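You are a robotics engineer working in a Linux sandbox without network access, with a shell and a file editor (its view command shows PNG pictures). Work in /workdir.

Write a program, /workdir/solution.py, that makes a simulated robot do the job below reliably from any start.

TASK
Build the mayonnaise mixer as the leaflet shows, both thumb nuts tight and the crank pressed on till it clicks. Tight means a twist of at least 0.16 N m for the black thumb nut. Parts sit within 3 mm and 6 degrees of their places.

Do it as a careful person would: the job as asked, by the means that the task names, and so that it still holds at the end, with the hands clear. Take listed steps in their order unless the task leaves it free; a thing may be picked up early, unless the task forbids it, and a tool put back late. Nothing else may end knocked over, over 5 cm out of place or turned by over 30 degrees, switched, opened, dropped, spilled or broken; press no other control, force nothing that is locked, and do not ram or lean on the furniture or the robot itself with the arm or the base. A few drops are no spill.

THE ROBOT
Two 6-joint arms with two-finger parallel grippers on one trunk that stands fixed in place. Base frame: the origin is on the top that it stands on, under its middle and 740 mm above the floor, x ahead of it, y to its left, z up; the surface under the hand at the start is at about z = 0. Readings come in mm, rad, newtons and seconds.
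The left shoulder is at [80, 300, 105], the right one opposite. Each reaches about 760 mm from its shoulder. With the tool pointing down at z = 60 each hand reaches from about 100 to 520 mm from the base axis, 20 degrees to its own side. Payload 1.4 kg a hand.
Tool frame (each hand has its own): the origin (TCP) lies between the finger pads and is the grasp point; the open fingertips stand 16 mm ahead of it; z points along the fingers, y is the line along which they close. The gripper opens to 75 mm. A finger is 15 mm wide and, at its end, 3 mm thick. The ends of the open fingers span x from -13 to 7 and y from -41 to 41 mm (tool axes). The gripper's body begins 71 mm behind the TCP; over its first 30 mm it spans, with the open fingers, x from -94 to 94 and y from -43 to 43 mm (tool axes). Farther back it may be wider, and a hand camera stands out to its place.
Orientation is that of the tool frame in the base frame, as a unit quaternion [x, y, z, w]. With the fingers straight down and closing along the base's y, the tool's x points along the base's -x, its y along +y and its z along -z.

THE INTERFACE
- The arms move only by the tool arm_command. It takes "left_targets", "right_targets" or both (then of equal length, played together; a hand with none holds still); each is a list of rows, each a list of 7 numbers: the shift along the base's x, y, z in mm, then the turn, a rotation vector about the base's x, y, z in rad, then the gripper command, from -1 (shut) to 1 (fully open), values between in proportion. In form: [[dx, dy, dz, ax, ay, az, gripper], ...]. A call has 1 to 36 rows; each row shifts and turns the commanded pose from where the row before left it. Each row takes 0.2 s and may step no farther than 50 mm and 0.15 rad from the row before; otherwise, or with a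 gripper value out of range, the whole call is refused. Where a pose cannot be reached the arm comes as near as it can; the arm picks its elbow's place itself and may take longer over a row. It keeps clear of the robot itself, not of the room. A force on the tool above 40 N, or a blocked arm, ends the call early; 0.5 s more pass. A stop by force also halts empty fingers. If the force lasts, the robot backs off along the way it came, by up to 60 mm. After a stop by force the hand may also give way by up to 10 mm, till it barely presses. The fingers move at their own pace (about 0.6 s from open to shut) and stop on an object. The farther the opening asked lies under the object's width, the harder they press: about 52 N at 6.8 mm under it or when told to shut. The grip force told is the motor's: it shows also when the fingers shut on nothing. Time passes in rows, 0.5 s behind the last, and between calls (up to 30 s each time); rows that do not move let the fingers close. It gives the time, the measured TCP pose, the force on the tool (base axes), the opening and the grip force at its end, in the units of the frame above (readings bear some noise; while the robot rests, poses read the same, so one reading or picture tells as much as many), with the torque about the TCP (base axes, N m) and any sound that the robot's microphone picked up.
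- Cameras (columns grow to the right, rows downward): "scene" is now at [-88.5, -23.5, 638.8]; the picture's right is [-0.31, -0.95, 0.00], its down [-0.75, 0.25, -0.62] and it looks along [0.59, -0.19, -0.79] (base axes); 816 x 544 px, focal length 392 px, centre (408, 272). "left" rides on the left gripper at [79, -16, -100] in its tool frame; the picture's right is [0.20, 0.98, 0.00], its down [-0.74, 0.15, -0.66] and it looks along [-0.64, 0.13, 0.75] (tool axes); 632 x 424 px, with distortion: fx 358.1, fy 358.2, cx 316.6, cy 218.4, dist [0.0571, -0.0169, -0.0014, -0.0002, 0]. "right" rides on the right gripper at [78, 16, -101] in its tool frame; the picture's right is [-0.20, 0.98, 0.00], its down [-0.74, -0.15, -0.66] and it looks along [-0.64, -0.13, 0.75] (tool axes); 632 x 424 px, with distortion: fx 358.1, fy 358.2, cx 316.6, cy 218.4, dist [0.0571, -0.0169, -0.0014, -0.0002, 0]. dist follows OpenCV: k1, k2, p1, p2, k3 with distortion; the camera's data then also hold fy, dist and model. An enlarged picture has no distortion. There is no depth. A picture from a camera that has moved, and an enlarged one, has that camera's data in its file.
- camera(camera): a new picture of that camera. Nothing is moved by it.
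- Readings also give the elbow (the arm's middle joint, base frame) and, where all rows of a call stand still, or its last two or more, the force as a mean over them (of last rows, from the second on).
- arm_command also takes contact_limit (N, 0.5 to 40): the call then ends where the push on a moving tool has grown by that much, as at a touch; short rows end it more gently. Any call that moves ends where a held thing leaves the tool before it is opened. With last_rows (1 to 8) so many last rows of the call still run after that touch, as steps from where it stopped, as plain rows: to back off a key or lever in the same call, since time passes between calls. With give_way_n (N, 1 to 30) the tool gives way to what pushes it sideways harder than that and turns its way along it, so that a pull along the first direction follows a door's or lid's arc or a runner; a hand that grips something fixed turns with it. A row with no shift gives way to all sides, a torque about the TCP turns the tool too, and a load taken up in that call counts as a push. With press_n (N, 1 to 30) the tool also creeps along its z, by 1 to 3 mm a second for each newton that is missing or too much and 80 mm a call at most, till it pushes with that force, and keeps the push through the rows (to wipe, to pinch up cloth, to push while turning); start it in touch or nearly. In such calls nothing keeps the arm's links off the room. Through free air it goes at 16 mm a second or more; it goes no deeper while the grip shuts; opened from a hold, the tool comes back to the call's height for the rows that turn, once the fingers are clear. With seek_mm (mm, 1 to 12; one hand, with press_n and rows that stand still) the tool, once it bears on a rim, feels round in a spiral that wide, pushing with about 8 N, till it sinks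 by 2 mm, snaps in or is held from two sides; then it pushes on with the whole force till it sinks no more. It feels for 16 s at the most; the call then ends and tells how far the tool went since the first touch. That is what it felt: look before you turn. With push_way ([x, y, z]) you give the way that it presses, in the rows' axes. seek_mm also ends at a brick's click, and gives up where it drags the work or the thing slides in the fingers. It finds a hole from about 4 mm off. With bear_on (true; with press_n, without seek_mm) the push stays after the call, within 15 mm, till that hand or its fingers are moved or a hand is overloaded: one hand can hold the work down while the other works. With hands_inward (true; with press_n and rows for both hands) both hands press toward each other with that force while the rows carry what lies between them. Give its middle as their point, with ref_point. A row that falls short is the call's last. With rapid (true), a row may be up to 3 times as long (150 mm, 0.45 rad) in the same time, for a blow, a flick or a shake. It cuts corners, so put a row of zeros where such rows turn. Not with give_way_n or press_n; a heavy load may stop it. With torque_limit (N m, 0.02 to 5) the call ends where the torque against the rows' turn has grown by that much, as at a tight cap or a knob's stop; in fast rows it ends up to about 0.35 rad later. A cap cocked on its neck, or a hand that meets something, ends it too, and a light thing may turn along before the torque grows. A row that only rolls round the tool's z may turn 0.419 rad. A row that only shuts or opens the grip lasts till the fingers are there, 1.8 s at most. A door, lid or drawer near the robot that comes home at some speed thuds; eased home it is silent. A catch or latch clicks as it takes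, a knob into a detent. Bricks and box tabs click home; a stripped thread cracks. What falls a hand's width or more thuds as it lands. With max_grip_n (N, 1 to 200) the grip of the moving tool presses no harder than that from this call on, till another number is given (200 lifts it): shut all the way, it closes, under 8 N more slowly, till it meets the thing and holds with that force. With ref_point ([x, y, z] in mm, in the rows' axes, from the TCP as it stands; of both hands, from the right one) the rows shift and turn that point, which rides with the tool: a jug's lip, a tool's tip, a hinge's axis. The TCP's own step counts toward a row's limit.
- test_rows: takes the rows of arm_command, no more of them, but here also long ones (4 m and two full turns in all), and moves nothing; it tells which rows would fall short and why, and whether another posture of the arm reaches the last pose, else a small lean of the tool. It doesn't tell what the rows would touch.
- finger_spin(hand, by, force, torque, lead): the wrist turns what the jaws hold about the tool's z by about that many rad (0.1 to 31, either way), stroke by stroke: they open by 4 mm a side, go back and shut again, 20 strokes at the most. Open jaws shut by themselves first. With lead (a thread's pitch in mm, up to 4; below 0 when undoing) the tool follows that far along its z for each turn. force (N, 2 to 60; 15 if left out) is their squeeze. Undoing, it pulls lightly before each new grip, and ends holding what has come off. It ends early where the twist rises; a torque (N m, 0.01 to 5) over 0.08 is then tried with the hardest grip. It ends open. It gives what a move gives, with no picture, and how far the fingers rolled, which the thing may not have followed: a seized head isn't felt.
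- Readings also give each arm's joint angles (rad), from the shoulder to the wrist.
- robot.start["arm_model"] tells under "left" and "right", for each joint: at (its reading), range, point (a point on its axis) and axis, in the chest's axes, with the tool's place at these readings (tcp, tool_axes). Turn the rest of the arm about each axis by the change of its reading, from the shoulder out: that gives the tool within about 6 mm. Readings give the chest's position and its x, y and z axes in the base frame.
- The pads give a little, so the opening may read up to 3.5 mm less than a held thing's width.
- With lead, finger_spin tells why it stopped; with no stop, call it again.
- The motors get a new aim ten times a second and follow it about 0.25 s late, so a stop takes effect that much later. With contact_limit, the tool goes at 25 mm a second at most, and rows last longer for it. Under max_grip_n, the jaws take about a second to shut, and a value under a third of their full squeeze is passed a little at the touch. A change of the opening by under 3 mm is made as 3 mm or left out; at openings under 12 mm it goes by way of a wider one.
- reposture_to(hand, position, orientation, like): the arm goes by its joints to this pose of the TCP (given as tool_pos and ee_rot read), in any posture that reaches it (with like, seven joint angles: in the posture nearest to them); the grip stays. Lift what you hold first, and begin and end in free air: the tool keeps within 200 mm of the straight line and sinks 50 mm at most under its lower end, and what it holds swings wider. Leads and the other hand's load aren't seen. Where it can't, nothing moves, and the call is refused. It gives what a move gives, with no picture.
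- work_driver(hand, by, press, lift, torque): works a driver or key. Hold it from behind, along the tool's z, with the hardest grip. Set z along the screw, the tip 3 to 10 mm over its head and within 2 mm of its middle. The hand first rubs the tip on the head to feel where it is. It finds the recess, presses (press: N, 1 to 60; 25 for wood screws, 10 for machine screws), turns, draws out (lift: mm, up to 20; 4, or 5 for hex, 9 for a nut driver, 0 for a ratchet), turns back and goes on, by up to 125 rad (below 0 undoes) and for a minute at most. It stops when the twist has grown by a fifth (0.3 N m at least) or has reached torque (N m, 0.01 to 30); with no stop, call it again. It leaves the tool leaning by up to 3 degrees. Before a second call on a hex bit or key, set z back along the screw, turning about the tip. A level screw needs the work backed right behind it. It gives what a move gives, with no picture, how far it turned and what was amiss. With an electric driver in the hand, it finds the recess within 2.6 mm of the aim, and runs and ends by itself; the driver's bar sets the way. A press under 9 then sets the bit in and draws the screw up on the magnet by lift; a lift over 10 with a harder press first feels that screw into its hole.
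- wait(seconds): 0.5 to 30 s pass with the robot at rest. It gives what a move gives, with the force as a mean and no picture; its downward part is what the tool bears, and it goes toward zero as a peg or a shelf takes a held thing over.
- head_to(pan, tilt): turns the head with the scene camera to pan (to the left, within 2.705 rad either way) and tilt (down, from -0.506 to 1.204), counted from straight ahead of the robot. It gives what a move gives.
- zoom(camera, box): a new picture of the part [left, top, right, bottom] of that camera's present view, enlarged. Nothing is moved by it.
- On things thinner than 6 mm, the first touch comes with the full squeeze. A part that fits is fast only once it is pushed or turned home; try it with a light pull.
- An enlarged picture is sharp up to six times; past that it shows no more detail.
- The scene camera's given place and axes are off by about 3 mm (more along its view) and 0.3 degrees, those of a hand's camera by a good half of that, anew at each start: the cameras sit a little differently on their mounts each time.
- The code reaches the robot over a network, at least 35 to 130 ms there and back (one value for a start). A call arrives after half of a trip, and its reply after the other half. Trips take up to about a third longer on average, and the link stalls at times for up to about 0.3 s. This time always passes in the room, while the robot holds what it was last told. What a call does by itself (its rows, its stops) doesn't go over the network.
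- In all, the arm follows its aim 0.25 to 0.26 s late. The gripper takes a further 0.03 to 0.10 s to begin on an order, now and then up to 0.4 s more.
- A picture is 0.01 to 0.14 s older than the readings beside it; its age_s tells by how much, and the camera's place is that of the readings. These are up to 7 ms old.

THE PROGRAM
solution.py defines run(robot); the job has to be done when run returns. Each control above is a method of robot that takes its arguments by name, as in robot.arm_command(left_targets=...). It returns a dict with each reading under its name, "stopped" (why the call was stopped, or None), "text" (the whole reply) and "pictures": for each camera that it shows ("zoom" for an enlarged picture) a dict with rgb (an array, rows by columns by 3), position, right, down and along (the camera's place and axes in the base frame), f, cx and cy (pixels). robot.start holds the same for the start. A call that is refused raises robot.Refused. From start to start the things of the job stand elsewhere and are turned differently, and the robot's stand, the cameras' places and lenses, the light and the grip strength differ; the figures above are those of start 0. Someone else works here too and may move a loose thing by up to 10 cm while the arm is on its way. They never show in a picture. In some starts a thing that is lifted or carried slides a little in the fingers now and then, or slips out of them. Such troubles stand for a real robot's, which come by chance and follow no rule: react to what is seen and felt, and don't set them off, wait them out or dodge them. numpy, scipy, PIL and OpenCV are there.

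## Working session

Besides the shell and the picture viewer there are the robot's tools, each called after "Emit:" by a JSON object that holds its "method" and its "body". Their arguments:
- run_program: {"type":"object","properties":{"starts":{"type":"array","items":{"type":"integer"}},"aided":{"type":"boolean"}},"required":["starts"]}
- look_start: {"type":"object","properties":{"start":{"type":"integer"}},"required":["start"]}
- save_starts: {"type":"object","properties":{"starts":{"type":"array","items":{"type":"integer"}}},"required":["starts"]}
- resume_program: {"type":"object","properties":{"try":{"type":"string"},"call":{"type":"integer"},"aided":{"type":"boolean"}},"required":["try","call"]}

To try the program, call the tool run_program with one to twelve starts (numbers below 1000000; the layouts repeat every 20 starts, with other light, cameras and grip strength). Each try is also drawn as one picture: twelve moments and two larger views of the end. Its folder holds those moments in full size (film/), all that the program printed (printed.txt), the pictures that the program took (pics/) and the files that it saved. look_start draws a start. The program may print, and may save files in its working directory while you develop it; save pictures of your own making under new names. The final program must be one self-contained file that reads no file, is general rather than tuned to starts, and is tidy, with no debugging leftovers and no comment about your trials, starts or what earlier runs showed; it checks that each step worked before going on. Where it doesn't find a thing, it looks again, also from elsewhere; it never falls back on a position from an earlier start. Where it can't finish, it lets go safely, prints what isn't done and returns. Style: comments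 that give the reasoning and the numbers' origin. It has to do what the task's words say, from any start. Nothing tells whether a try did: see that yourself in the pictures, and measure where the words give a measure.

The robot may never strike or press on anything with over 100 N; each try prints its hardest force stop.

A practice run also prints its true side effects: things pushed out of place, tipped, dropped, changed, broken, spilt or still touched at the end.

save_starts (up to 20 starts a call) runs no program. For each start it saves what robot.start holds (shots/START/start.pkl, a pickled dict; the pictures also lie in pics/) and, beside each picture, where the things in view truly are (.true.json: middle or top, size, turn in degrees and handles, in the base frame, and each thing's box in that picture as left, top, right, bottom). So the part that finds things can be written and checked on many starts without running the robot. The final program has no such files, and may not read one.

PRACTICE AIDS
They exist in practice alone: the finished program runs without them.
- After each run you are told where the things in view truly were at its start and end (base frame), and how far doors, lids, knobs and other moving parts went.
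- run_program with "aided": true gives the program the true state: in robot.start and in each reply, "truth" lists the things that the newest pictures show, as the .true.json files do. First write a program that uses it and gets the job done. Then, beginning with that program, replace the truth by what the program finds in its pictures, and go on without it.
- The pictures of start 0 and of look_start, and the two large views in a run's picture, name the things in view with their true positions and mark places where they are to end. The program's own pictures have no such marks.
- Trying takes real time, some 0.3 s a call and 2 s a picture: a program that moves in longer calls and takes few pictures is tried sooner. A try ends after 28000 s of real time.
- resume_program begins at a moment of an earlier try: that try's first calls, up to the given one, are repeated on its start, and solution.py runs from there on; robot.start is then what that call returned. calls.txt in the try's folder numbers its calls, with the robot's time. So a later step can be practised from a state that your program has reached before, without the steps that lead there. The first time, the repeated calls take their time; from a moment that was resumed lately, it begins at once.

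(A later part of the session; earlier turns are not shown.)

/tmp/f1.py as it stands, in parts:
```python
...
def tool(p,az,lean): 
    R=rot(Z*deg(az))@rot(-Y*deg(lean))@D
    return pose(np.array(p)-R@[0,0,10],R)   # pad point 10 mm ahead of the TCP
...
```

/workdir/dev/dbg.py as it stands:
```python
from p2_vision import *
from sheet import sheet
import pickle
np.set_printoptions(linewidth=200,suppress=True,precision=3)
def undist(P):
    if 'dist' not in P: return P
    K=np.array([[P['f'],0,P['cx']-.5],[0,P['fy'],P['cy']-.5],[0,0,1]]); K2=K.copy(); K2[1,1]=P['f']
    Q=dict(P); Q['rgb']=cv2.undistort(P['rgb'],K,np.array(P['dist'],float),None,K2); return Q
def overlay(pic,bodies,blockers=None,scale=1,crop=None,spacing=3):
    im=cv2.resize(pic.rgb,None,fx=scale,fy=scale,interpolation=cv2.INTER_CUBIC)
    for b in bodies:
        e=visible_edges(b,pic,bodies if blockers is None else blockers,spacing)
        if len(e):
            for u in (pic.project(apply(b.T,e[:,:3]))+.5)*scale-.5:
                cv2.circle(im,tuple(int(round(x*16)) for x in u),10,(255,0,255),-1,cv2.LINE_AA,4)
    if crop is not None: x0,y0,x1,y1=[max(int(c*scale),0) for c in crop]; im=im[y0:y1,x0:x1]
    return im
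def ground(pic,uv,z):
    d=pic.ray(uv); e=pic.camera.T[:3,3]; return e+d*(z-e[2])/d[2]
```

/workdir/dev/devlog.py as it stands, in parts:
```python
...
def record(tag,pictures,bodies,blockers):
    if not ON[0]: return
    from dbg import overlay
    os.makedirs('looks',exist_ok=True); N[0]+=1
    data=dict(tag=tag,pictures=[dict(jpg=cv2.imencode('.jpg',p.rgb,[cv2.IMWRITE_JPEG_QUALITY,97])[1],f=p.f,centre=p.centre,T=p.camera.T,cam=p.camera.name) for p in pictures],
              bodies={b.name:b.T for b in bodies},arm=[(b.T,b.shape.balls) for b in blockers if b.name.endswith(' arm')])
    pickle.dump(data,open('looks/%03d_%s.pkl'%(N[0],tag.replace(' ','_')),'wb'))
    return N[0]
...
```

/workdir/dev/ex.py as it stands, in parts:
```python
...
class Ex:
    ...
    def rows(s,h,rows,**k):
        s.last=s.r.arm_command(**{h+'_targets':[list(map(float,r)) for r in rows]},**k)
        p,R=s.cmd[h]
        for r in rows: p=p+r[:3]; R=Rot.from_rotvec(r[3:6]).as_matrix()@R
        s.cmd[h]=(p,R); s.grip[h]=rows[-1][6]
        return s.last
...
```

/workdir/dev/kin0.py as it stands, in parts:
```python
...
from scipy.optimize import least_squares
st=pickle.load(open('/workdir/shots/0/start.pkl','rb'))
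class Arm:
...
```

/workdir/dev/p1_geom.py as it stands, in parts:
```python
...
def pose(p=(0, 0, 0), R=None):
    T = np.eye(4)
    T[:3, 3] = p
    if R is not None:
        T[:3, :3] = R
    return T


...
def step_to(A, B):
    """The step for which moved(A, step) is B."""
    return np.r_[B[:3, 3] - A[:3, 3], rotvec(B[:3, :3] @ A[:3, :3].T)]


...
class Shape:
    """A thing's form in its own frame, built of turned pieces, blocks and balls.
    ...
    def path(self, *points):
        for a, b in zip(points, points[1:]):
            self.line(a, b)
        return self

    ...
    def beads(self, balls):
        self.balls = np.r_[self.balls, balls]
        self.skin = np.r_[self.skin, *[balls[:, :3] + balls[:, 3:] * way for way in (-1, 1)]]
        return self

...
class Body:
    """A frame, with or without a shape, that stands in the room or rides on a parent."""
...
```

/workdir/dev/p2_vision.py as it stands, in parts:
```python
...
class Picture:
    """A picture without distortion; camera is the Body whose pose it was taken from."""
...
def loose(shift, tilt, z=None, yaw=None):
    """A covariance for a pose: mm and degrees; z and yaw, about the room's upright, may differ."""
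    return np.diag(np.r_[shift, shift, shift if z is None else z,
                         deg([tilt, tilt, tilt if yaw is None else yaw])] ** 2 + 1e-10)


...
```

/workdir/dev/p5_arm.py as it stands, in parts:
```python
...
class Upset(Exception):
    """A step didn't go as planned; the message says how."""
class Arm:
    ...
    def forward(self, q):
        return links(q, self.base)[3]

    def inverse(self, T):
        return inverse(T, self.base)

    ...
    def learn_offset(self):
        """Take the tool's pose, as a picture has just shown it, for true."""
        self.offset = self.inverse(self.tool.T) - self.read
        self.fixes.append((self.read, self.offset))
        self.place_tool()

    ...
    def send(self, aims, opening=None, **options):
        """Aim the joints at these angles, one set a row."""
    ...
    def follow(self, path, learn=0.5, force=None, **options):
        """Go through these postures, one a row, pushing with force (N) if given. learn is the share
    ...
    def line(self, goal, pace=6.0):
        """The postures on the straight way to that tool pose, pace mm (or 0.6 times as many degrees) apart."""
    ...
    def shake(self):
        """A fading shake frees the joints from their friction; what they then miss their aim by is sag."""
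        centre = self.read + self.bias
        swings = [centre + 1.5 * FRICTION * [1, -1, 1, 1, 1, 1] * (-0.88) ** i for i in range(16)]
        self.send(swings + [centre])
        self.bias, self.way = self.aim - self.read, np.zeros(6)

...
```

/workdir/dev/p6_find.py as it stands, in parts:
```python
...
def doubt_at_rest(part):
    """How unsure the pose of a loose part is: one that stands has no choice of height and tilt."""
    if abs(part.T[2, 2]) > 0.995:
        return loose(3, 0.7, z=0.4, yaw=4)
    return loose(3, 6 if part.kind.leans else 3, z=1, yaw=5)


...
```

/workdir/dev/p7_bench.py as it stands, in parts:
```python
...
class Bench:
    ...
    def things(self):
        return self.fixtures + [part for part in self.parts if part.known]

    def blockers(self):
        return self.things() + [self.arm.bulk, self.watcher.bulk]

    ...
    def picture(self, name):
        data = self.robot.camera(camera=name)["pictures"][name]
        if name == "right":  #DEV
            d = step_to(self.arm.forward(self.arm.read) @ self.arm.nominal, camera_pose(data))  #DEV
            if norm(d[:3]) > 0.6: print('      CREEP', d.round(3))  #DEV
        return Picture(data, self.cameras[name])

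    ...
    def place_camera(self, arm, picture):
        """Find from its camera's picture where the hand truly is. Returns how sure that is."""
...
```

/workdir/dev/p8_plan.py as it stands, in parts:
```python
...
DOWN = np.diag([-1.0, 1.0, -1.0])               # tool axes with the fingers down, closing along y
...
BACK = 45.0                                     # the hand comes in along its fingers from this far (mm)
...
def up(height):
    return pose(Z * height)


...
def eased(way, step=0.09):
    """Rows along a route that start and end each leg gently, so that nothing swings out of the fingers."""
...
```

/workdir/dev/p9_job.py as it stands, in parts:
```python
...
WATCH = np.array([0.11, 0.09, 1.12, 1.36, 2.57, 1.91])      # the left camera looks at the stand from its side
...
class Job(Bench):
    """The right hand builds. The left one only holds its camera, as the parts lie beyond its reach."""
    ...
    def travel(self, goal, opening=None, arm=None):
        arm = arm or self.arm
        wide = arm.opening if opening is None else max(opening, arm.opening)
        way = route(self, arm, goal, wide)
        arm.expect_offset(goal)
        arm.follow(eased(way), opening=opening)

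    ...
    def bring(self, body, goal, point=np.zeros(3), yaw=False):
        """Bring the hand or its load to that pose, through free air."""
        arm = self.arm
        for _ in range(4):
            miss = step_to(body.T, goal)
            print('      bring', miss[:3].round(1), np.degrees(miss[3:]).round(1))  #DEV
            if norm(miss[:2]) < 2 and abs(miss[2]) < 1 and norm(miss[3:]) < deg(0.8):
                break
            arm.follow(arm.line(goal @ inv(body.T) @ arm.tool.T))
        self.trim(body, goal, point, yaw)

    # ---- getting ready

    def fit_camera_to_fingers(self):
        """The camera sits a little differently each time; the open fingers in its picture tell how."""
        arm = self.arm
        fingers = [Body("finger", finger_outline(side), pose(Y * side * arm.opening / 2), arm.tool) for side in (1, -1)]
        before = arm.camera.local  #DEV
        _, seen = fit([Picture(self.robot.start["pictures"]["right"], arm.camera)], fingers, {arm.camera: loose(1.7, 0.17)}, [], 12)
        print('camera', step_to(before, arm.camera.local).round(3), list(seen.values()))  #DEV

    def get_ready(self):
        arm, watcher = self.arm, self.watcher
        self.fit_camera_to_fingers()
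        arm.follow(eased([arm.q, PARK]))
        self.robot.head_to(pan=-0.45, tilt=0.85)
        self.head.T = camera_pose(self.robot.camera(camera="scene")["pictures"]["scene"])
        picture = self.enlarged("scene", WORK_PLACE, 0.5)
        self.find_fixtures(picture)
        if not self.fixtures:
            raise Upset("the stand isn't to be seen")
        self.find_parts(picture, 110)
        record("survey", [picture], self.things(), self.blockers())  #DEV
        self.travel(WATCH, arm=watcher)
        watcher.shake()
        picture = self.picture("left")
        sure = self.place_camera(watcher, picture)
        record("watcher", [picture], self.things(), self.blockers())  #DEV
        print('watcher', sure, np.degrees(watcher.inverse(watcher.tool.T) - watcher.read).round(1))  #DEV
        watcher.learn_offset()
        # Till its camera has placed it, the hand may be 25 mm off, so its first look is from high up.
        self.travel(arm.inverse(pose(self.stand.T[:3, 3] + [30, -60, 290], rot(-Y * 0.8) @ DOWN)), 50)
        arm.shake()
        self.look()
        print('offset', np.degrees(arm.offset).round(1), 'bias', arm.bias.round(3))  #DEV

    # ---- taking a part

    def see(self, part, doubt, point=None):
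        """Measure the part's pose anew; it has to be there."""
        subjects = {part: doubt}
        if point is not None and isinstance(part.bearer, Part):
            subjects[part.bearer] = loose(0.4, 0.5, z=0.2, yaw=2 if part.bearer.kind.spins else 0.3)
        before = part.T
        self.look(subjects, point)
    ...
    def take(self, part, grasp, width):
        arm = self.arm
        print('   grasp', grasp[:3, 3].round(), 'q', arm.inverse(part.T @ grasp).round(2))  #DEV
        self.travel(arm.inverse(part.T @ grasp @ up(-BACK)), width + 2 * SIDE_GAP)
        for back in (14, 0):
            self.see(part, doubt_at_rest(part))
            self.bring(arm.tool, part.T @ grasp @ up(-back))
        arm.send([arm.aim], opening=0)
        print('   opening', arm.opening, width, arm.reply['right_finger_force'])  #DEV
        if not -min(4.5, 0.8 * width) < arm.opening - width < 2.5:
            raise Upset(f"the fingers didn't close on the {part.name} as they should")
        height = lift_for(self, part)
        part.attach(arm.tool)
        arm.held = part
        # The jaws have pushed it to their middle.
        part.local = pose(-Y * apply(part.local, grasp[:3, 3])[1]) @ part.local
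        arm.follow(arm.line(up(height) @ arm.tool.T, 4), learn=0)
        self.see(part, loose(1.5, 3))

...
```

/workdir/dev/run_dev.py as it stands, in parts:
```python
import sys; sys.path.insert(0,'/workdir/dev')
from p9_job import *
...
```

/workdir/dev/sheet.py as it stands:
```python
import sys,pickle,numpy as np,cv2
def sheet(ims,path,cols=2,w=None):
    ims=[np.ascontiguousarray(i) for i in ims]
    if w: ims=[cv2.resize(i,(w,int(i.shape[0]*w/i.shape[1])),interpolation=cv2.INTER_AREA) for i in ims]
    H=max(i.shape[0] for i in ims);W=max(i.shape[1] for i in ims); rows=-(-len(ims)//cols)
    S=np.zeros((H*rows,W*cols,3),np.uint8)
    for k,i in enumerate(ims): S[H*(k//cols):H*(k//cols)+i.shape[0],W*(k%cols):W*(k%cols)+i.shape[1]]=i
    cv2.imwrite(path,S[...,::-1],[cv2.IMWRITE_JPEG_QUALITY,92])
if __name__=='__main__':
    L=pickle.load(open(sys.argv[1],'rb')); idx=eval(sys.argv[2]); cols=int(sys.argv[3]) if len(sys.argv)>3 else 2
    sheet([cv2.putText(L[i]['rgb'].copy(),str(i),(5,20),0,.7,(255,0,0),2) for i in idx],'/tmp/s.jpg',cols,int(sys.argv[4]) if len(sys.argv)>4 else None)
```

```bash
cd /workdir; cat > dev/vl.py <<'E'
"""view looks: vl.py RUN n1,n2,.. [width]  -> /tmp/s.jpg"""
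import sys,glob; sys.path.insert(0,'/workdir/dev')
from dbg import *
from p9_job import *
class R: pass
def load(run,n):
    f=glob.glob(f'/workdir/runs/{int(run):03d}_*/looks/{int(n):03d}_*.pkl')[0]; d=pickle.load(open(f,'rb'))
    r=R(); r.start=pickle.load(open('/workdir/shots/0/start.pkl','rb')); b=Job(r)
    allb={x.name:x for x in [b.stand,b.foot,b.board,b.rack,b.leaflet,b.rests,b.room]+b.parts}
    bodies=[]
    for k,T in d['bodies'].items(): allb[k].parent=None
    for k,T in d['bodies'].items(): allb[k].T=T; bodies.append(allb[k])
    arms=[Body('arm',Shape().beads(bl),T,grow=1) for T,bl in d['arm']]
    pics=[Picture(dict(rgb=cv2.imdecode(p['jpg'],1),f=p['f'],cx=p['centre'][0]+.5,cy=p['centre'][1]+.5),Body(p['cam'],T=p['T'])) for p in d['pictures']]
    return d,allb,bodies,arms,pics
if __name__=='__main__':
    ims=[]; raw='raw' in sys.argv
    for n in sys.argv[2].split(','):
        n,_,which=n.partition(':')
        d,allb,bodies,arms,pics=load(sys.argv[1],n)
        for i,p in enumerate(pics):
            if not which or str(i) in which: ims.append(cv2.putText(p.rgb.copy() if raw else overlay(p,bodies,bodies+arms,spacing=5),f'{n} {d["tag"]}',(5,20),0,.6,(255,255,0),2))
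    sheet(ims,'/tmp/s.jpg',int(sys.argv[3]) if len(sys.argv)>3 else 2,int(sys.argv[4]) if len(sys.argv)>4 and sys.argv[4].isdigit() else None)
E
python dev/vl.py 11 2,3,4,5 2
```

```text
(no output)
```

View /tmp/s.jpg

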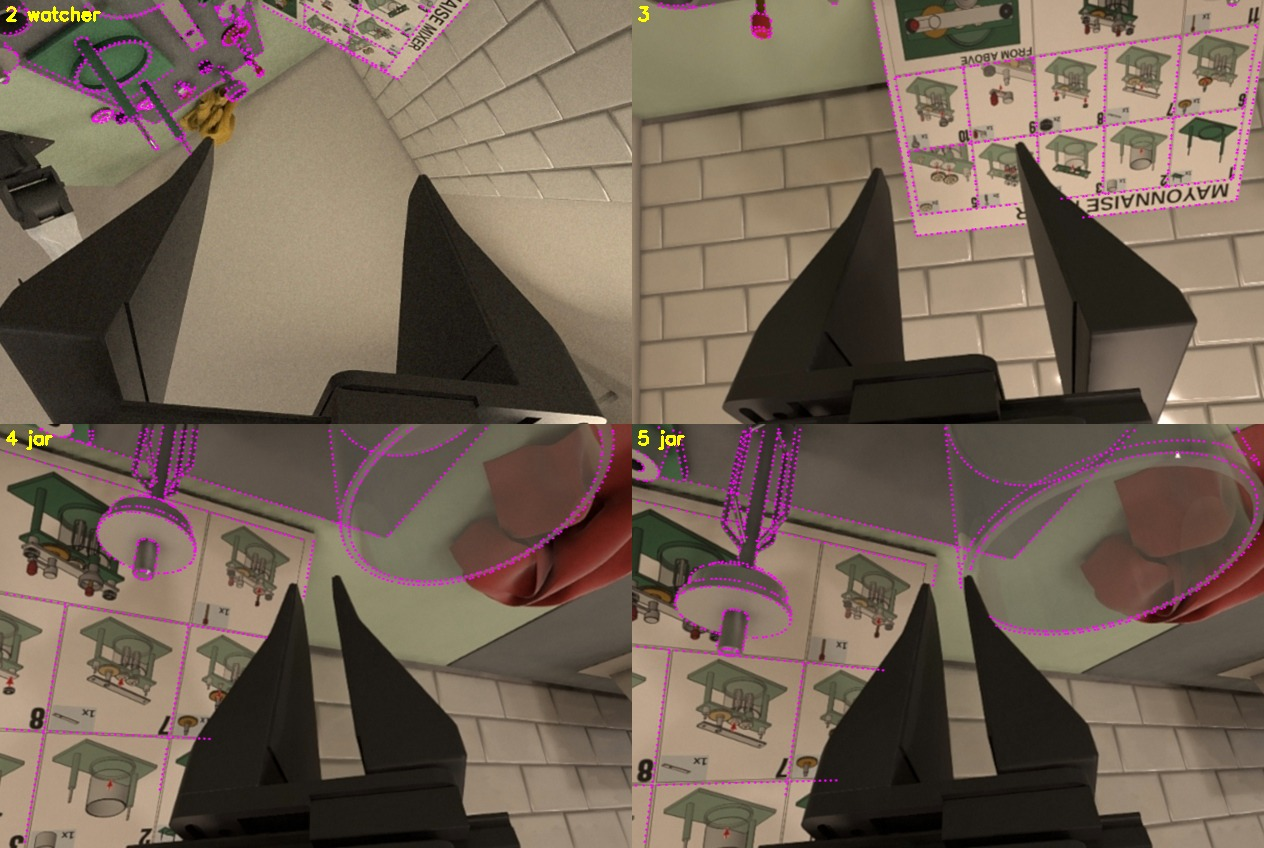

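```bash
cd /workdir; python - <<'E'
s=open('dev/p7_bench.py').read()
s=s.replace("norm(d[:3]) > 0.6","norm(d[:3]) > 2")
open('dev/p7_bench.py','w').write(s)
s=open('dev/p9_job.py').read()
a=s.index("        self.travel(WATCH, arm=watcher)"); b=s.index("    # ---- taking a part")
s=s[:a]+'''        pictures = [picture]
        # Till its camera has placed it, a hand may be 25 mm off, so the first look is from high up.
        overview = pose(self.stand.T[:3, 3] + [-40, -215, 225], rot(Z * -0.7) @ rot(-Y * 0.35) @ rot(Z * 1.6) @ DOWN)
        for hand, posture, opening in ((watcher, WATCH, 3), (arm, arm.inverse(overview), FULL_OPENING)):
            self.travel(posture, opening, hand)
            hand.shake()
            pictures.append(self.picture(hand.side))
            sure = self.place_camera(hand, pictures[-1])
            print(hand.side, sure, np.degrees(hand.inverse(hand.tool.T) - hand.read).round(1))  #DEV
        # Seen from three sides, things are placed better than from one.
        free = {part: doubt_at_rest(part) for part in self.parts if part.known}
        free.update({self.head: loose(1, 0.1), watcher.tool: loose(4, 0.5), arm.tool: loose(4, 0.5), self.leaflet: loose(3, 1),
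                     self.stand: loose(1, 0.01, z=0.01, yaw=0.5), self.board: loose(1, 0.01, z=0.01, yaw=0.5)})
        before = {f: f.T for f in free}  #DEV
        fit(pictures, self.things(), free, self.blockers(), 8)
        for f in free: print('   ', f.name, step_to(before[f], f.T).round(3))  #DEV
        record("three views", pictures, self.things(), self.blockers())  #DEV
        for hand in (watcher, arm):
            hand.learn_offset()
        print('offset', np.degrees(arm.offset).round(1), 'bias', arm.bias.round(3))  #DEV

'''+s[b:]
s=s.replace('''        for back in (14, 0):
            self.see(part, doubt_at_rest(part))
            self.bring(arm.tool, part.T @ grasp @ up(-back))
''','''        for back, nearer in ((BACK, 22), (22, 0)):
            self.see(part, doubt_at_rest(part))
            self.bring(arm.tool, part.T @ grasp @ up(-back))
            self.bring(arm.tool, part.T @ grasp @ up(-nearer))
''')
s=s.replace('''            arm.follow(arm.line(goal @ inv(body.T) @ arm.tool.T))
''','''            arm.follow(arm.line(goal @ inv(body.T) @ arm.tool.T))
            if norm(step_to(body.T, goal)[:3]) > 6 + 0.1 * norm(miss[:3]):
                raise Upset("something is in the hand's way")
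''')
open('dev/p9_job.py','w').write(s)
E
```

```text
(no output)
```

Emit:
{"method": "run_program", "body": {"starts": [3]}}

```text
start 3: the program ran to its end; ended at 75 s after 33 calls; force stops 0; side effects: none; picture: runs/012_start3/film.png
truly, at the start (base frame, mm): mixer jar middle [424.0, 21.0, 65.0], turned -70.0 degrees; mixer bridge middle [499.0, -245.0, 26.0], turned -90.0 degrees; wire beater middle [290.0, 40.0, 76.0], turned -90.0 degrees; small gear middle [193.0, -406.0, 7.0], turned -84.0 degrees; wire beater middle [485.0, -96.0, 76.0], turned 31.0 degrees; small gear middle [271.0, -445.0, 19.0], turned 40.0 degrees; large gear middle [497.0, -410.0, 41.0], turned 131.0 degrees; gear strap middle [425.0, -245.0, 23.0], turned -90.0 degrees; oil funnel middle [435.0, -518.0, 49.0], turned 32.0 degrees; drip pin middle [500.0, -480.0, 50.0], turned -90.0 degrees; black thumb nut middle [207.0, -458.0, 8.0], turned -129.0 degrees; black thumb nut middle [410.0, -451.0, 20.0], turned 111.0 degrees; mixer crank middle [339.0, -489.0, 23.0], turned -76.0 degrees; red napkin middle [481.0, 226.0, 18.0], its own corners [[499.0, 219.0, 8.0], [533.0, 145.0, 10.0], [459.0, 111.0, 1.0], [379.0, 328.0, 1.0]], 33% lying open; blue peg tin middle [270.0, 290.0, 15.0], turned -90.0 degrees; clothes peg middle [260.0, 195.0, 6.0], turned -90.0 degrees
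truly, at the end (base frame, mm): mixer jar middle [424.0, 21.0, 65.0], turned -70.0 degrees; mixer bridge middle [499.0, -245.0, 26.0], turned -90.0 degrees; wire beater middle [290.0, 40.0, 76.0], turned -90.0 degrees; small gear middle [193.0, -406.0, 7.0], turned -84.0 degrees; wire beater middle [485.0, -96.0, 76.0], turned 31.0 degrees; small gear middle [271.0, -445.0, 19.0], turned 40.0 degrees; large gear middle [497.0, -410.0, 41.0], turned 131.0 degrees; gear strap middle [425.0, -245.0, 23.0], turned -90.0 degrees; oil funnel middle [435.0, -518.0, 49.0], turned 32.0 degrees; drip pin middle [500.0, -480.0, 50.0], turned -90.0 degrees; black thumb nut middle [207.0, -458.0, 8.0], turned -129.0 degrees; black thumb nut middle [410.0, -451.0, 20.0], turned 111.0 degrees; mixer crank middle [339.0, -489.0, 23.0], turned -76.0 degrees; mixer leaflet middle [661.0, -184.0, 133.0], turned -91.0 degrees; grey drying board middle [385.0, -255.0, 24.0], turned -90.0 degrees; red napkin middle [481.0, 226.0, 18.0], its own corners [[499.0, 219.0, 8.0], [533.0, 145.0, 10.0], [459.0, 111.0, 1.0], [379.0, 328.0, 1.0]], 33% lying open
-0.002 -0.002]
    left beater [ 0.45   0.059 -0.233  0.     0.     0.001]
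    right beater [ 0.676  0.284 -0.166  0.001 -0.003  0.001]
    left small gear [-0.04  -0.233 -0.112 -0.001 -0.001 -0.   ]
    right small gear [-0.122 -0.083 -0.067  0.002  0.    -0.   ]
    large gear [-0.041 -0.021  0.077  0.001 -0.001  0.   ]
    strap [ 0.225  0.01  -0.11  -0.    -0.006 -0.   ]
    left thumb nut [ 0.154 -0.183 -0.075 -0.002 -0.002  0.   ]
    right thumb nut [ 0.311 -0.016 -0.038 -0.002 -0.001  0.   ]
    crank [ 0.296 -0.295 -0.316 -0.004 -0.008 -0.005]
    funnel [ 0.213 -0.193  0.04   0.002 -0.003  0.001]
    drip pin [ 0.026 -0.062  0.006  0.001  0.001  0.   ]
    scene camera [-0.369 -0.009  0.323  0.    -0.     0.   ]
    left hand [ 1.068  1.622  0.774  0.    -0.    -0.002]
    right hand [-0.205 -0.157  0.318 -0.     0.     0.   ]
    leaflet [ 0.442 -0.753  0.794 -0.007  0.    -0.003]
    stand [-0.171  0.082  0.     0.    -0.     0.001]
    board [ 0.127 -0.007  0.     0.     0.     0.   ]
offset [ 2.6  1.5 -0.4  3.4 -0.3 -0.4] bias [ 0.003 -0.001 -0.002 -0.001 -0.004  0.002]
== jar  call 23  t 58  real 67
   grasp [ 22. -46. 103.] q [ 0.63  0.65  1.01  1.08  1.55 -0.06]
      tries [np.float64(0.34), np.float64(0.51), np.float64(0.41), np.float64(0.36)]
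      tries [np.float64(0.52), np.float64(0.51), np.float64(1.41)]
    look 3 sure 0.51 hand [ 12.3 -14.2   8.8] [-3.5 -2.8 -2. ] {'jar': 1.46}
      part [-3.8  1.7 -0.2] [-1.5 -1.4 -0.7] at [415.7  30.3  64.6]
      bring [-15.2  17.9  -5.1] [2.1 0.5 0.6]
      bring [-0.7 -2.4  7.4] [ 0.2 -0.9  0.1]
      bring [-1.4  0.1  3.3] [0.7 0.2 0.3]
      bring [-0.1  1.5  2.9] [ 0.3 -0.3  0.1]
      trim [ 2.69 -1.86 -3.  ] [-0.4 -0.  -0.4]
      trim [-0.98 -1.18 -6.36] [-0.   1.2 -0.7]
      trim [-1.92 -0.49 -7.01] [ 0.2  1.5 -0.7]
      bring [  9.4   5.2 -27.7] [ 0.2  0.5 -1. ]
Traceback (most recent call last):
  File "solution.py", line 10, in run
    job.build()
    ~~~~~~~~~^^
  File "/workdir/dev/p9_job.py", line 214, in build
    self.build_in(part)
    ~~~~~~~~~~~~~^^^^^^
  File "/workdir/dev/p9_job.py", line 206, in build_in
    self.take(part, *plan[1:3])
    ~~~~~~~~~^^^^^^^^^^^^^^^^^^
  File "/workdir/dev/p9_job.py", line 113, in take
    self.bring(arm.tool, part.T @ grasp @ up(-nearer))
    ~~~~~~~~~~^^^^^^^^^^^^^^^^^^^^^^^^^^^^^^^^^^^^^^^^
  File "/workdir/dev/p9_job.py", line 46, in bring
    raise Upset("something is in the hand's way")
p5_arm.Upset: something is in the hand's way
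```

```bash
cd /workdir; cat > dev/vc.py <<'E'
import pickle,numpy as np,sys,glob
np.set_printoptions(linewidth=220,suppress=True,precision=1)
C=pickle.load(open(glob.glob(f'/workdir/runs/{int(sys.argv[1]):03d}_*/calls.pkl')[0],'rb'))
lo,hi=(float(x) for x in sys.argv[2:4]); prev=None
f=lambda v:' '.join('%5.0f'%x for x in v)
for c in C:
    if prev is not None and lo<=c['t']<=hi: print('%6.1f %2d daim'%(c['t'],c['n']),f(1e3*(c['aim']-prev['aim'])),'| dread',f(1e3*(c['read']-prev['read'])),'| aim-read',f(1e3*(c['aim']-c['read'])),'| F',f(c['F']),c['stopped'] or '')
    prev=c
E
python dev/vc.py 12 50 80; python dev/vl.py 12 2:12,3 2
```

```text
  50.5 36 daim  -567  -372   558    13  -892 -3312 | dread  -636  -330   527    35  -918 -3246 | aim-read    69   -43    40   -30    19   -72 | F     1    -1     3 
  51.9  4 daim     0     0     0     0     0     0 | dread    61   -26    27   -10     5   -56 | aim-read     8   -17    13   -20    14   -16 | F     2    -1     3 
  55.8 17 daim    -8    14   -14    18   -15    17 | dread    -3    -3     1     0     2    -2 | aim-read     3    -1    -2    -1    -4     2 | F     0    -1    -0 
  65.4 30 daim  1059   860  -723  -260  -136  1343 | dread  1056   841  -733  -232  -124  1321 | aim-read     6    18     8   -29   -15    24 | F    -1    -1     0 
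  68.1  5 daim    42   -74    92   -58   -27    38 | dread    40   -19    81   -61   -27    44 | aim-read     8   -37    19   -26   -15    18 | F     5     4     3 
  69.1  2 daim     0   -10     3     0    51   -38 | dread     2   -12     5    -2    20    -2 | aim-read     6   -35    17   -24    16   -18 | F     5     3     2 
  69.8  1 daim   -18    -4     0    44   -55    -1 | dread    -5    -7     9     0   -13    -3 | aim-read    -7   -32     8    20   -26   -16 | F     5     3     3 
  70.6  1 daim    19     0   -40     1     0     0 | dread     7    -7   -11     7    -7     0 | aim-read     5   -25   -21    14   -19   -16 | F    -1    -0    -4 
  71.4  1 daim     0     0     0   -46    59    -5 | dread     0     1   -12    -2    14   -11 | aim-read     5   -26    -9   -29    26   -10 | F     2     1     1 
  72.2  1 daim     0     0     0    52    -2     0 | dread     0     0    -2     0     6    -3 | aim-read     5   -26    -7    23    18    -7 | F     2     1     0 
  73.0  1 daim     0     0     0     1   -48     0 | dread     0    -1     0    14   -11     0 | aim-read     5   -25    -7    10   -19    -7 | F    -0    -0    -2 
  74.5  5 daim   -21    54    95  -128    -9    40 | dread    -6     5    70   -87    -7    17 | aim-read    -9    24    18   -31   -21    16 | F     0     1     2 
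```

View /tmp/s.jpg

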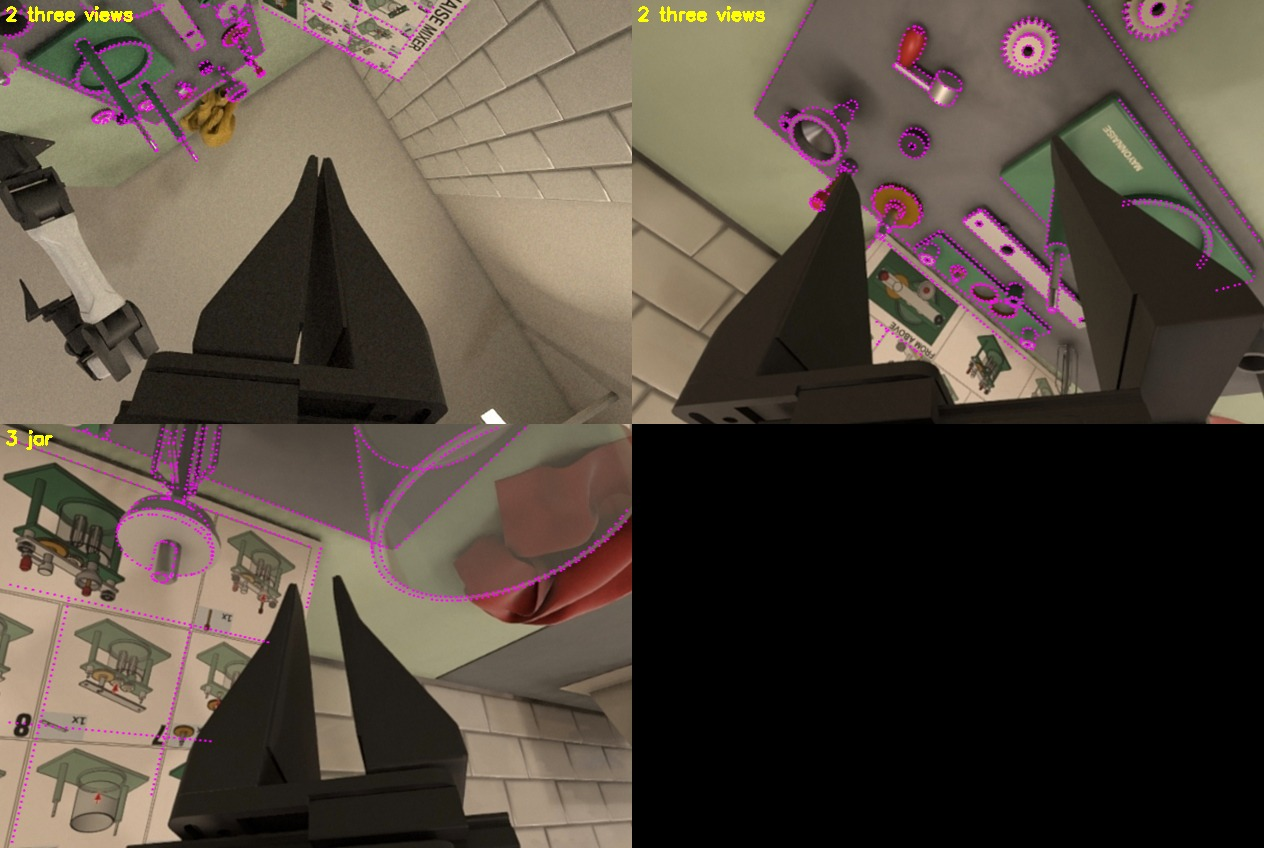

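```bash
cd /workdir; cat > solution.py <<'E'
import sys; sys.path.insert(0,'/workdir/dev')
from p9_job import *
import devlog
def run(robot):
    arm=Arm(robot,'right'); f=lambda v:' '.join('%5.1f'%x for x in 1e3*v)
    for q in ([-.5,.55,1.1,1.1,1.55,0],[0.2,-.3,1.85,1.15,1.55,0]):
        if q[1]<0: arm.follow(eased([arm.q,np.array([-.5,-.3,1.4,1.15,1.55,0])])); q=[.2,-.3,1.4,1.15,1.55,0]
        else: q=[-.6,.45,1.,1.1,1.55,0]
        arm.follow(eased([arm.q,np.array(q)])); print('arrive',f(arm.aim-arm.read))
        for _ in range(2): arm.take(robot.wait(seconds=.5)); print('   wait',f(arm.aim-arm.read))
        arm.shake(); print('bias',f(arm.bias))
        for d,n in ((.04,4),(.005,1),(.005,1),(.005,3),(-.06,1),(-.005,1),(-.005,3),(.06,4),(.004,2)):
            r=arm.read; arm.send(np.linspace(arm.aim,arm.aim+d,n+1)[1:]); out=[arm.read]
            arm.take(robot.wait(seconds=.5)); out.append(arm.read)
            arm.send([arm.aim]*3); out.append(arm.read)
            print('%3.0f %d'%(d*1e3,n),'moved',f(out[0]-r),'| wait',f(out[1]-out[0]),'| still',f(out[2]-out[1]),'| lag',f(arm.aim-arm.read))
E
```

```text
(no output)
```

Emit:
{"method": "run_program", "body": {"starts": [3]}}

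```text
start 3: the program ran to its end; ended at 82 s after 63 calls; force stops 0; side effects: none; picture: runs/013_start3/film.png
truly, at the start (base frame, mm): mixer jar middle [424.0, 21.0, 65.0], turned -70.0 degrees; mixer bridge middle [499.0, -245.0, 26.0], turned -90.0 degrees; wire beater middle [290.0, 40.0, 76.0], turned -90.0 degrees; small gear middle [193.0, -406.0, 7.0], turned -84.0 degrees; wire beater middle [485.0, -96.0, 76.0], turned 31.0 degrees; small gear middle [271.0, -445.0, 19.0], turned 40.0 degrees; large gear middle [497.0, -410.0, 41.0], turned 131.0 degrees; gear strap middle [425.0, -245.0, 23.0], turned -90.0 degrees; oil funnel middle [435.0, -518.0, 49.0], turned 32.0 degrees; drip pin middle [500.0, -480.0, 50.0], turned -90.0 degrees; black thumb nut middle [207.0, -458.0, 8.0], turned -129.0 degrees; black thumb nut middle [410.0, -451.0, 20.0], turned 111.0 degrees; mixer crank middle [339.0, -489.0, 23.0], turned -76.0 degrees; red napkin middle [481.0, 226.0, 18.0], its own corners [[499.0, 219.0, 8.0], [533.0, 145.0, 10.0], [459.0, 111.0, 1.0], [379.0, 328.0, 1.0]], 33% lying open; blue peg tin middle [270.0, 290.0, 15.0], turned -90.0 degrees; clothes peg middle [260.0, 195.0, 6.0], turned -90.0 degrees
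truly, at the end (base frame, mm): mixer jar middle [424.0, 21.0, 65.0], turned -70.0 degrees; mixer bridge middle [499.0, -245.0, 26.0], turned -90.0 degrees; wire beater middle [290.0, 40.0, 76.0], turned -90.0 degrees; small gear middle [193.0, -406.0, 7.0], turned -84.0 degrees; wire beater middle [485.0, -96.0, 76.0], turned 31.0 degrees; small gear middle [271.0, -445.0, 19.0], turned 40.0 degrees; large gear middle [497.0, -410.0, 41.0], turned 131.0 degrees; gear strap middle [425.0, -245.0, 23.0], turned -90.0 degrees; oil funnel middle [435.0, -518.0, 49.0], turned 32.0 degrees; drip pin middle [500.0, -480.0, 50.0], turned -90.0 degrees; black thumb nut middle [207.0, -458.0, 8.0], turned -129.0 degrees; black thumb nut middle [410.0, -451.0, 20.0], turned 111.0 degrees; mixer crank middle [339.0, -489.0, 23.0], turned -76.0 degrees; red napkin middle [481.0, 226.0, 18.0], its own corners [[499.0, 219.0, 8.0], [533.0, 145.0, 10.0], [459.0, 111.0, 1.0], [379.0, 328.0, 1.0]], 33% lying open; blue peg tin middle [270.0, 290.0, 15.0], turned -90.0 degrees; clothes peg middle [260.0, 195.0, 6.0], turned -90.0 degrees
.9 -16.5 -30.0 -19.9 -13.0
 -5 1 moved   0.0   0.0  -1.0  -3.0  -1.0  -5.0 | wait  -1.0  -2.0  -7.0   0.0   0.0   0.0 | still   0.0   0.0   0.0   0.0   0.0   0.0 | lag -10.0 -32.9 -13.5 -32.0 -23.9 -13.0
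 -5 3 moved  -6.0 -12.0  -4.0 -19.0 -13.0  -4.0 | wait   0.0   0.0   0.0  -2.0   0.0   0.0 | still   0.0  -2.0   0.0   0.0   0.0   0.0 | lag  -9.0 -23.9 -14.5 -16.0 -15.9 -14.0
 60 4 moved  46.0  14.0  28.0  19.0  25.0  32.0 | wait   0.0   0.0   2.0   2.0   2.0   2.0 | still   1.0   0.0   2.0   1.0   0.0   0.0 | lag   4.0  22.1  13.5  22.0  17.1  12.0
  4 2 moved   2.0   2.0  10.0   0.0   3.0   7.0 | wait   0.0   0.0   2.0   0.0   0.0   0.0 | still   0.0   0.0   0.0   0.0   0.0   0.0 | lag   6.0  24.1   5.5  26.0  18.1   9.0
arrive   6.1 -10.0 -12.9 -26.6  10.2 -14.3
   wait   4.1 -10.0 -12.9 -24.6   8.2 -14.3
   wait   4.1 -10.0 -12.9 -24.6   8.2 -14.3
bias  -0.4   4.3  -3.5 -14.1  -0.2   1.0
 40 4 moved  39.0  33.0  24.0  -2.0  28.0  29.0 | wait   2.0   0.0   0.0   2.0   4.0   2.0 | still   0.0   0.0   0.0   0.0   0.0   0.0 | lag  -1.4  11.3  12.5  25.9   7.8  10.0
  5 1 moved   0.0   2.0   5.0   2.0   0.0   0.0 | wait   0.0   2.0   2.0   0.0   1.0   4.0 | still   0.0   0.0   0.0   0.0   0.0   0.0 | lag   3.6  12.3  10.5  28.9  11.8  11.0
  5 1 moved   3.0   2.0   4.0   3.0   4.0   5.0 | wait   0.0   0.0   1.0   0.0   0.0   0.0 | still   2.0   0.0   0.0   0.0   0.0   0.0 | lag   3.6  15.3  10.5  30.9  12.8  11.0
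  5 3 moved   9.0   8.0   4.0  11.0  10.0   7.0 | wait   0.0   0.0   0.0   0.0   0.0   0.0 | still   0.0   0.0   0.0   0.0   0.0   0.0 | lag  -0.4  12.3  11.5  24.9   7.8   9.0
-60 1 moved -49.0 -26.0 -44.0   0.0 -24.0 -32.0 | wait   0.0  -7.0   0.0  -5.0  -3.0  -3.0 | still   0.0   0.0   0.0   0.0   0.0   0.0 | lag -11.4 -14.7  -4.5 -30.1 -25.2 -16.0
 -5 1 moved  -4.0   0.0  -1.0  -4.0  -7.0  -2.0 | wait  -2.0   0.0   0.0   0.0   0.0   0.0 | still   0.0   0.0   0.0   0.0   0.0   0.0 | lag -10.4 -19.7  -8.5 -31.1 -23.2 -19.0
 -5 3 moved  -3.0  -3.0  -2.0 -10.0  -7.0  -7.0 | wait   0.0   0.0   0.0   0.0   0.0  -1.0 | still   0.0  -2.0  -2.0   0.0   0.0   0.0 | lag -12.4 -19.7  -9.5 -26.1 -21.2 -16.0
 60 4 moved  49.0  33.0  28.0  10.0  27.0  34.0 | wait   0.0   0.0   0.0   0.0   4.0   4.0 | still   0.0   0.0   2.0   0.0   0.0   0.0 | lag  -1.4   7.3  20.5  23.9   7.8   6.0
  4 2 moved   5.0   4.0   0.0   5.0   7.0   3.0 | wait   0.0   0.0   1.0   0.0   2.0   0.0 | still   0.0   0.0   2.0   0.0   0.0   0.0 | lag  -2.4   7.3  21.5  22.9   2.8   7.0
```

```bash
cd /workdir; head -c 1500 runs/013_start3/printed.txt
```

```text
arrive   9.0  23.3 -15.0 -30.0 -11.7  20.0
   wait   9.0  21.3 -13.0 -30.0 -11.7  15.0
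   wait   9.0  21.3 -11.0 -30.0 -11.7  15.0
bias   0.0   3.1   2.5  -6.0   2.1  -1.0
 40 4 moved  31.0  21.0  28.0  11.0  23.0  19.0 | wait   0.0   0.0   0.0   0.0   1.0   2.0 | still   0.0   0.0   2.0   0.0   0.0   0.0 | lag   9.0  22.1  12.5  23.0  18.1  18.0
  5 1 moved   5.0   2.0   5.0   3.0   6.0   7.0 | wait   0.0   0.0   0.0   0.0   0.0   0.0 | still   0.0   0.0   0.0   0.0   0.0   0.0 | lag   9.0  25.1  12.5  25.0  17.1  16.0
  5 1 moved   5.0   1.0  19.0   0.0   5.0   9.0 | wait   0.0   0.0   0.0   0.0   0.0   0.0 | still   0.0   0.0   0.0   0.0   0.0   0.0 | lag   9.0  29.1  -1.5  30.0  17.1  12.0
  5 3 moved   6.0   7.0   4.0  10.0   2.0   5.0 | wait   0.0   0.0   0.0   7.0   1.0   4.0 | still   0.0   0.0   0.0   0.0   2.0   0.0 | lag   8.0  27.1  -0.5  18.0  17.1   8.0
-60 1 moved -46.0  -1.0 -35.0 -10.0 -19.0 -34.0 | wait   0.0  -2.0  -9.0  -2.0  -4.0  -5.0 | still   0.0   0.0   0.0   0.0   0.0   0.0 | lag  -6.0 -29.9 -16.5 -30.0 -19.9 -13.0
 -5 1 moved   0.0   0.0  -1.0  -3.0  -1.0  -5.0 | wait  -1.0  -2.0  -7.0   0.0   0.0   0.0 | still   0.0   0.0   0.0   0.0   0.0   0.0 | lag -10.0 -32.9 -13.5 -32.0 -23.9 -13.0
 -5 3 moved  -6.0 -12.0  -4.0 -19.0 -13.0  -4.0 | wait   0.0   0.0   0.0  -2.0   0.0   0.0 | still   0.0  -2.0   0.0   0.0   0.0   0.0 | lag  -9.0 -23.9 -14.5 -16.0 -15.9 -14.0
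 60 4 moved  46.0  14.0  28.0  19.0  25.0  32.0 | wait   0.0   0.0   2.0   2.0   2.0   2.
```

```bash
cd /workdir; cat > solution.py <<'E'
import sys; sys.path.insert(0,'/workdir/dev')
from p9_job import *
import devlog
np.set_printoptions(linewidth=200,suppress=True,precision=1)
def run(robot):
    arm=Arm(robot,'right'); rng=np.random.default_rng(0)
    for q in ([-.6,.45,1.,1.1,1.55,0],[.2,-.3,1.4,1.15,1.55,0]):
        if q[1]<0: arm.follow(eased([arm.q,np.array([-.5,-.3,1.4,1.15,1.55,0])]))
        arm.follow(eased([arm.q,np.array(q)])); arm.shake(); T0=arm.tool.T; print('bias',1e3*arm.bias)
        for a0,a1,n,hold in ((1.5,.2,16,1),(1.5,.6,8,1),(1.3,.5,6,1),(2.,.8,8,1),(1.1,.5,10,2),(1.8,.6,12,1)):
            E=[];Q=[]
            for k in range(7):
                want=arm.inverse(pose(rng.uniform(-4,4,3))@T0); c0=arm.read+arm.bias; c=want+arm.bias
                amp=np.geomspace(a0,a1,n//hold); rows=[]
                for i in range(n):
                    rows.append(c+amp[i//hold]*FRICTION*[1,-1,1,1,1,1]*(-1)**(i//hold))
                arm.send(rows+[c]); e=arm.read-want; Q.append(e*1e3); E.append(step_to(arm.forward(want),arm.tool.T)[:3])
                arm.bias-=.3*e
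            print((a0,a1,n,hold),'rms mm',np.sqrt(np.mean(np.square(E),0)),'max',np.abs(E).max(0),'mrad',np.sqrt(np.mean(np.square(Q),0)))
E
```

```text
(no output)
```

Emit:
{"method": "run_program", "body": {"starts": [3]}}

```text
start 3: the program ran to its end; ended at 252 s after 89 calls; force stops 0; side effects: none; picture: runs/014_start3/film.png
truly, at the start (base frame, mm): mixer jar middle [424.0, 21.0, 65.0], turned -70.0 degrees; mixer bridge middle [499.0, -245.0, 26.0], turned -90.0 degrees; wire beater middle [290.0, 40.0, 76.0], turned -90.0 degrees; small gear middle [193.0, -406.0, 7.0], turned -84.0 degrees; wire beater middle [485.0, -96.0, 76.0], turned 31.0 degrees; small gear middle [271.0, -445.0, 19.0], turned 40.0 degrees; large gear middle [497.0, -410.0, 41.0], turned 131.0 degrees; gear strap middle [425.0, -245.0, 23.0], turned -90.0 degrees; oil funnel middle [435.0, -518.0, 49.0], turned 32.0 degrees; drip pin middle [500.0, -480.0, 50.0], turned -90.0 degrees; black thumb nut middle [207.0, -458.0, 8.0], turned -129.0 degrees; black thumb nut middle [410.0, -451.0, 20.0], turned 111.0 degrees; mixer crank middle [339.0, -489.0, 23.0], turned -76.0 degrees; red napkin middle [481.0, 226.0, 18.0], its own corners [[499.0, 219.0, 8.0], [533.0, 145.0, 10.0], [459.0, 111.0, 1.0], [379.0, 328.0, 1.0]], 33% lying open; blue peg tin middle [270.0, 290.0, 15.0], turned -90.0 degrees; clothes peg middle [260.0, 195.0, 6.0], turned -90.0 degrees
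truly, at the end (base frame, mm): mixer jar middle [424.0, 21.0, 65.0], turned -70.0 degrees; mixer bridge middle [499.0, -245.0, 26.0], turned -90.0 degrees; wire beater middle [290.0, 40.0, 76.0], turned -90.0 degrees; small gear middle [193.0, -406.0, 7.0], turned -84.0 degrees; wire beater middle [485.0, -96.0, 76.0], turned 31.0 degrees; small gear middle [271.0, -445.0, 19.0], turned 40.0 degrees; large gear middle [497.0, -410.0, 41.0], turned 131.0 degrees; gear strap middle [425.0, -245.0, 23.0], turned -90.0 degrees; oil funnel middle [435.0, -518.0, 49.0], turned 32.0 degrees; drip pin middle [500.0, -480.0, 50.0], turned -90.0 degrees; black thumb nut middle [207.0, -458.0, 8.0], turned -129.0 degrees; black thumb nut middle [410.0, -451.0, 20.0], turned 111.0 degrees; mixer crank middle [339.0, -489.0, 23.0], turned -76.0 degrees; red napkin middle [481.0, 226.0, 18.0], its own corners [[499.0, 219.0, 8.0], [533.0, 145.0, 10.0], [459.0, 111.0, 1.0], [379.0, 328.0, 1.0]], 33% lying open; blue peg tin middle [270.0, 290.0, 15.0], turned -90.0 degrees; clothes peg middle [260.0, 195.0, 6.0], turned -90.0 degrees
bias [ 0.   1.1  0.5 -6.   2.1 -4. ]
(1.5, 0.2, 16, 1) rms mm [1.7 1.5 6.1] max [3.  3.5 9.5] mrad [ 2.8 14.7  4.8  9.9  4.7  3.3]
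(1.5, 0.6, 8, 1) rms mm [2.4 1.4 6.1] max [4.  2.2 9.4] mrad [ 1.9  9.8 11.1 11.5  2.   2.1]
(1.3, 0.5, 6, 1) rms mm [1.4 0.8 7.4] max [ 2.3  1.4 12.2] mrad [ 2.  15.2  9.4 10.3  1.5  2.3]
(2.0, 0.8, 8, 1) rms mm [1.8 1.2 5.6] max [ 2.9  2.  11.1] mrad [ 2.1 13.7  9.1  8.6  2.4  2.6]
(1.1, 0.5, 10, 2) rms mm [2.3 0.8 6.6] max [ 4.   1.5 11.2] mrad [ 1.9 11.6 11.   6.6  2.5  2.2]
(1.8, 0.6, 12, 1) rms mm [1.2 1.5 7.4] max [ 2.1  3.3 12.3] mrad [ 1.7 16.7  5.9 12.4  1.6  2. ]
bias [ -0.7  -3.2   1.7 -10.9  -1.9 -10.3]
(1.5, 0.2, 16, 1) rms mm [1.3 0.2 1.4] max [2.  0.4 2.1] mrad [2.4 4.5 8.2 7.1 4.1 7.2]
(1.5, 0.6, 8, 1) rms mm [1.2 0.9 1.7] max [1.9 2.2 2.7] mrad [4.7 4.5 5.7 9.6 5.7 5.9]
(1.3, 0.5, 6, 1) rms mm [1.6 0.6 1.1] max [3.1 1.1 2.5] mrad [5.3 4.1 8.2 9.2 7.1 5.9]
(2.0, 0.8, 8, 1) rms mm [1.6 1.  1.3] max [3.  1.9 2.7] mrad [5.  5.2 4.9 8.6 3.4 2.7]
(1.1, 0.5, 10, 2) rms mm [1.6 0.7 2. ] max [3.2 1.3 3.6] mrad [3.8 2.8 7.2 8.6 3.7 1.9]
(1.8, 0.6, 12, 1) rms mm [1.4 1.2 2.2] max [2.1 1.8 4. ] mrad [4.2 3.9 4.9 9.5 4.2 3.6]
```

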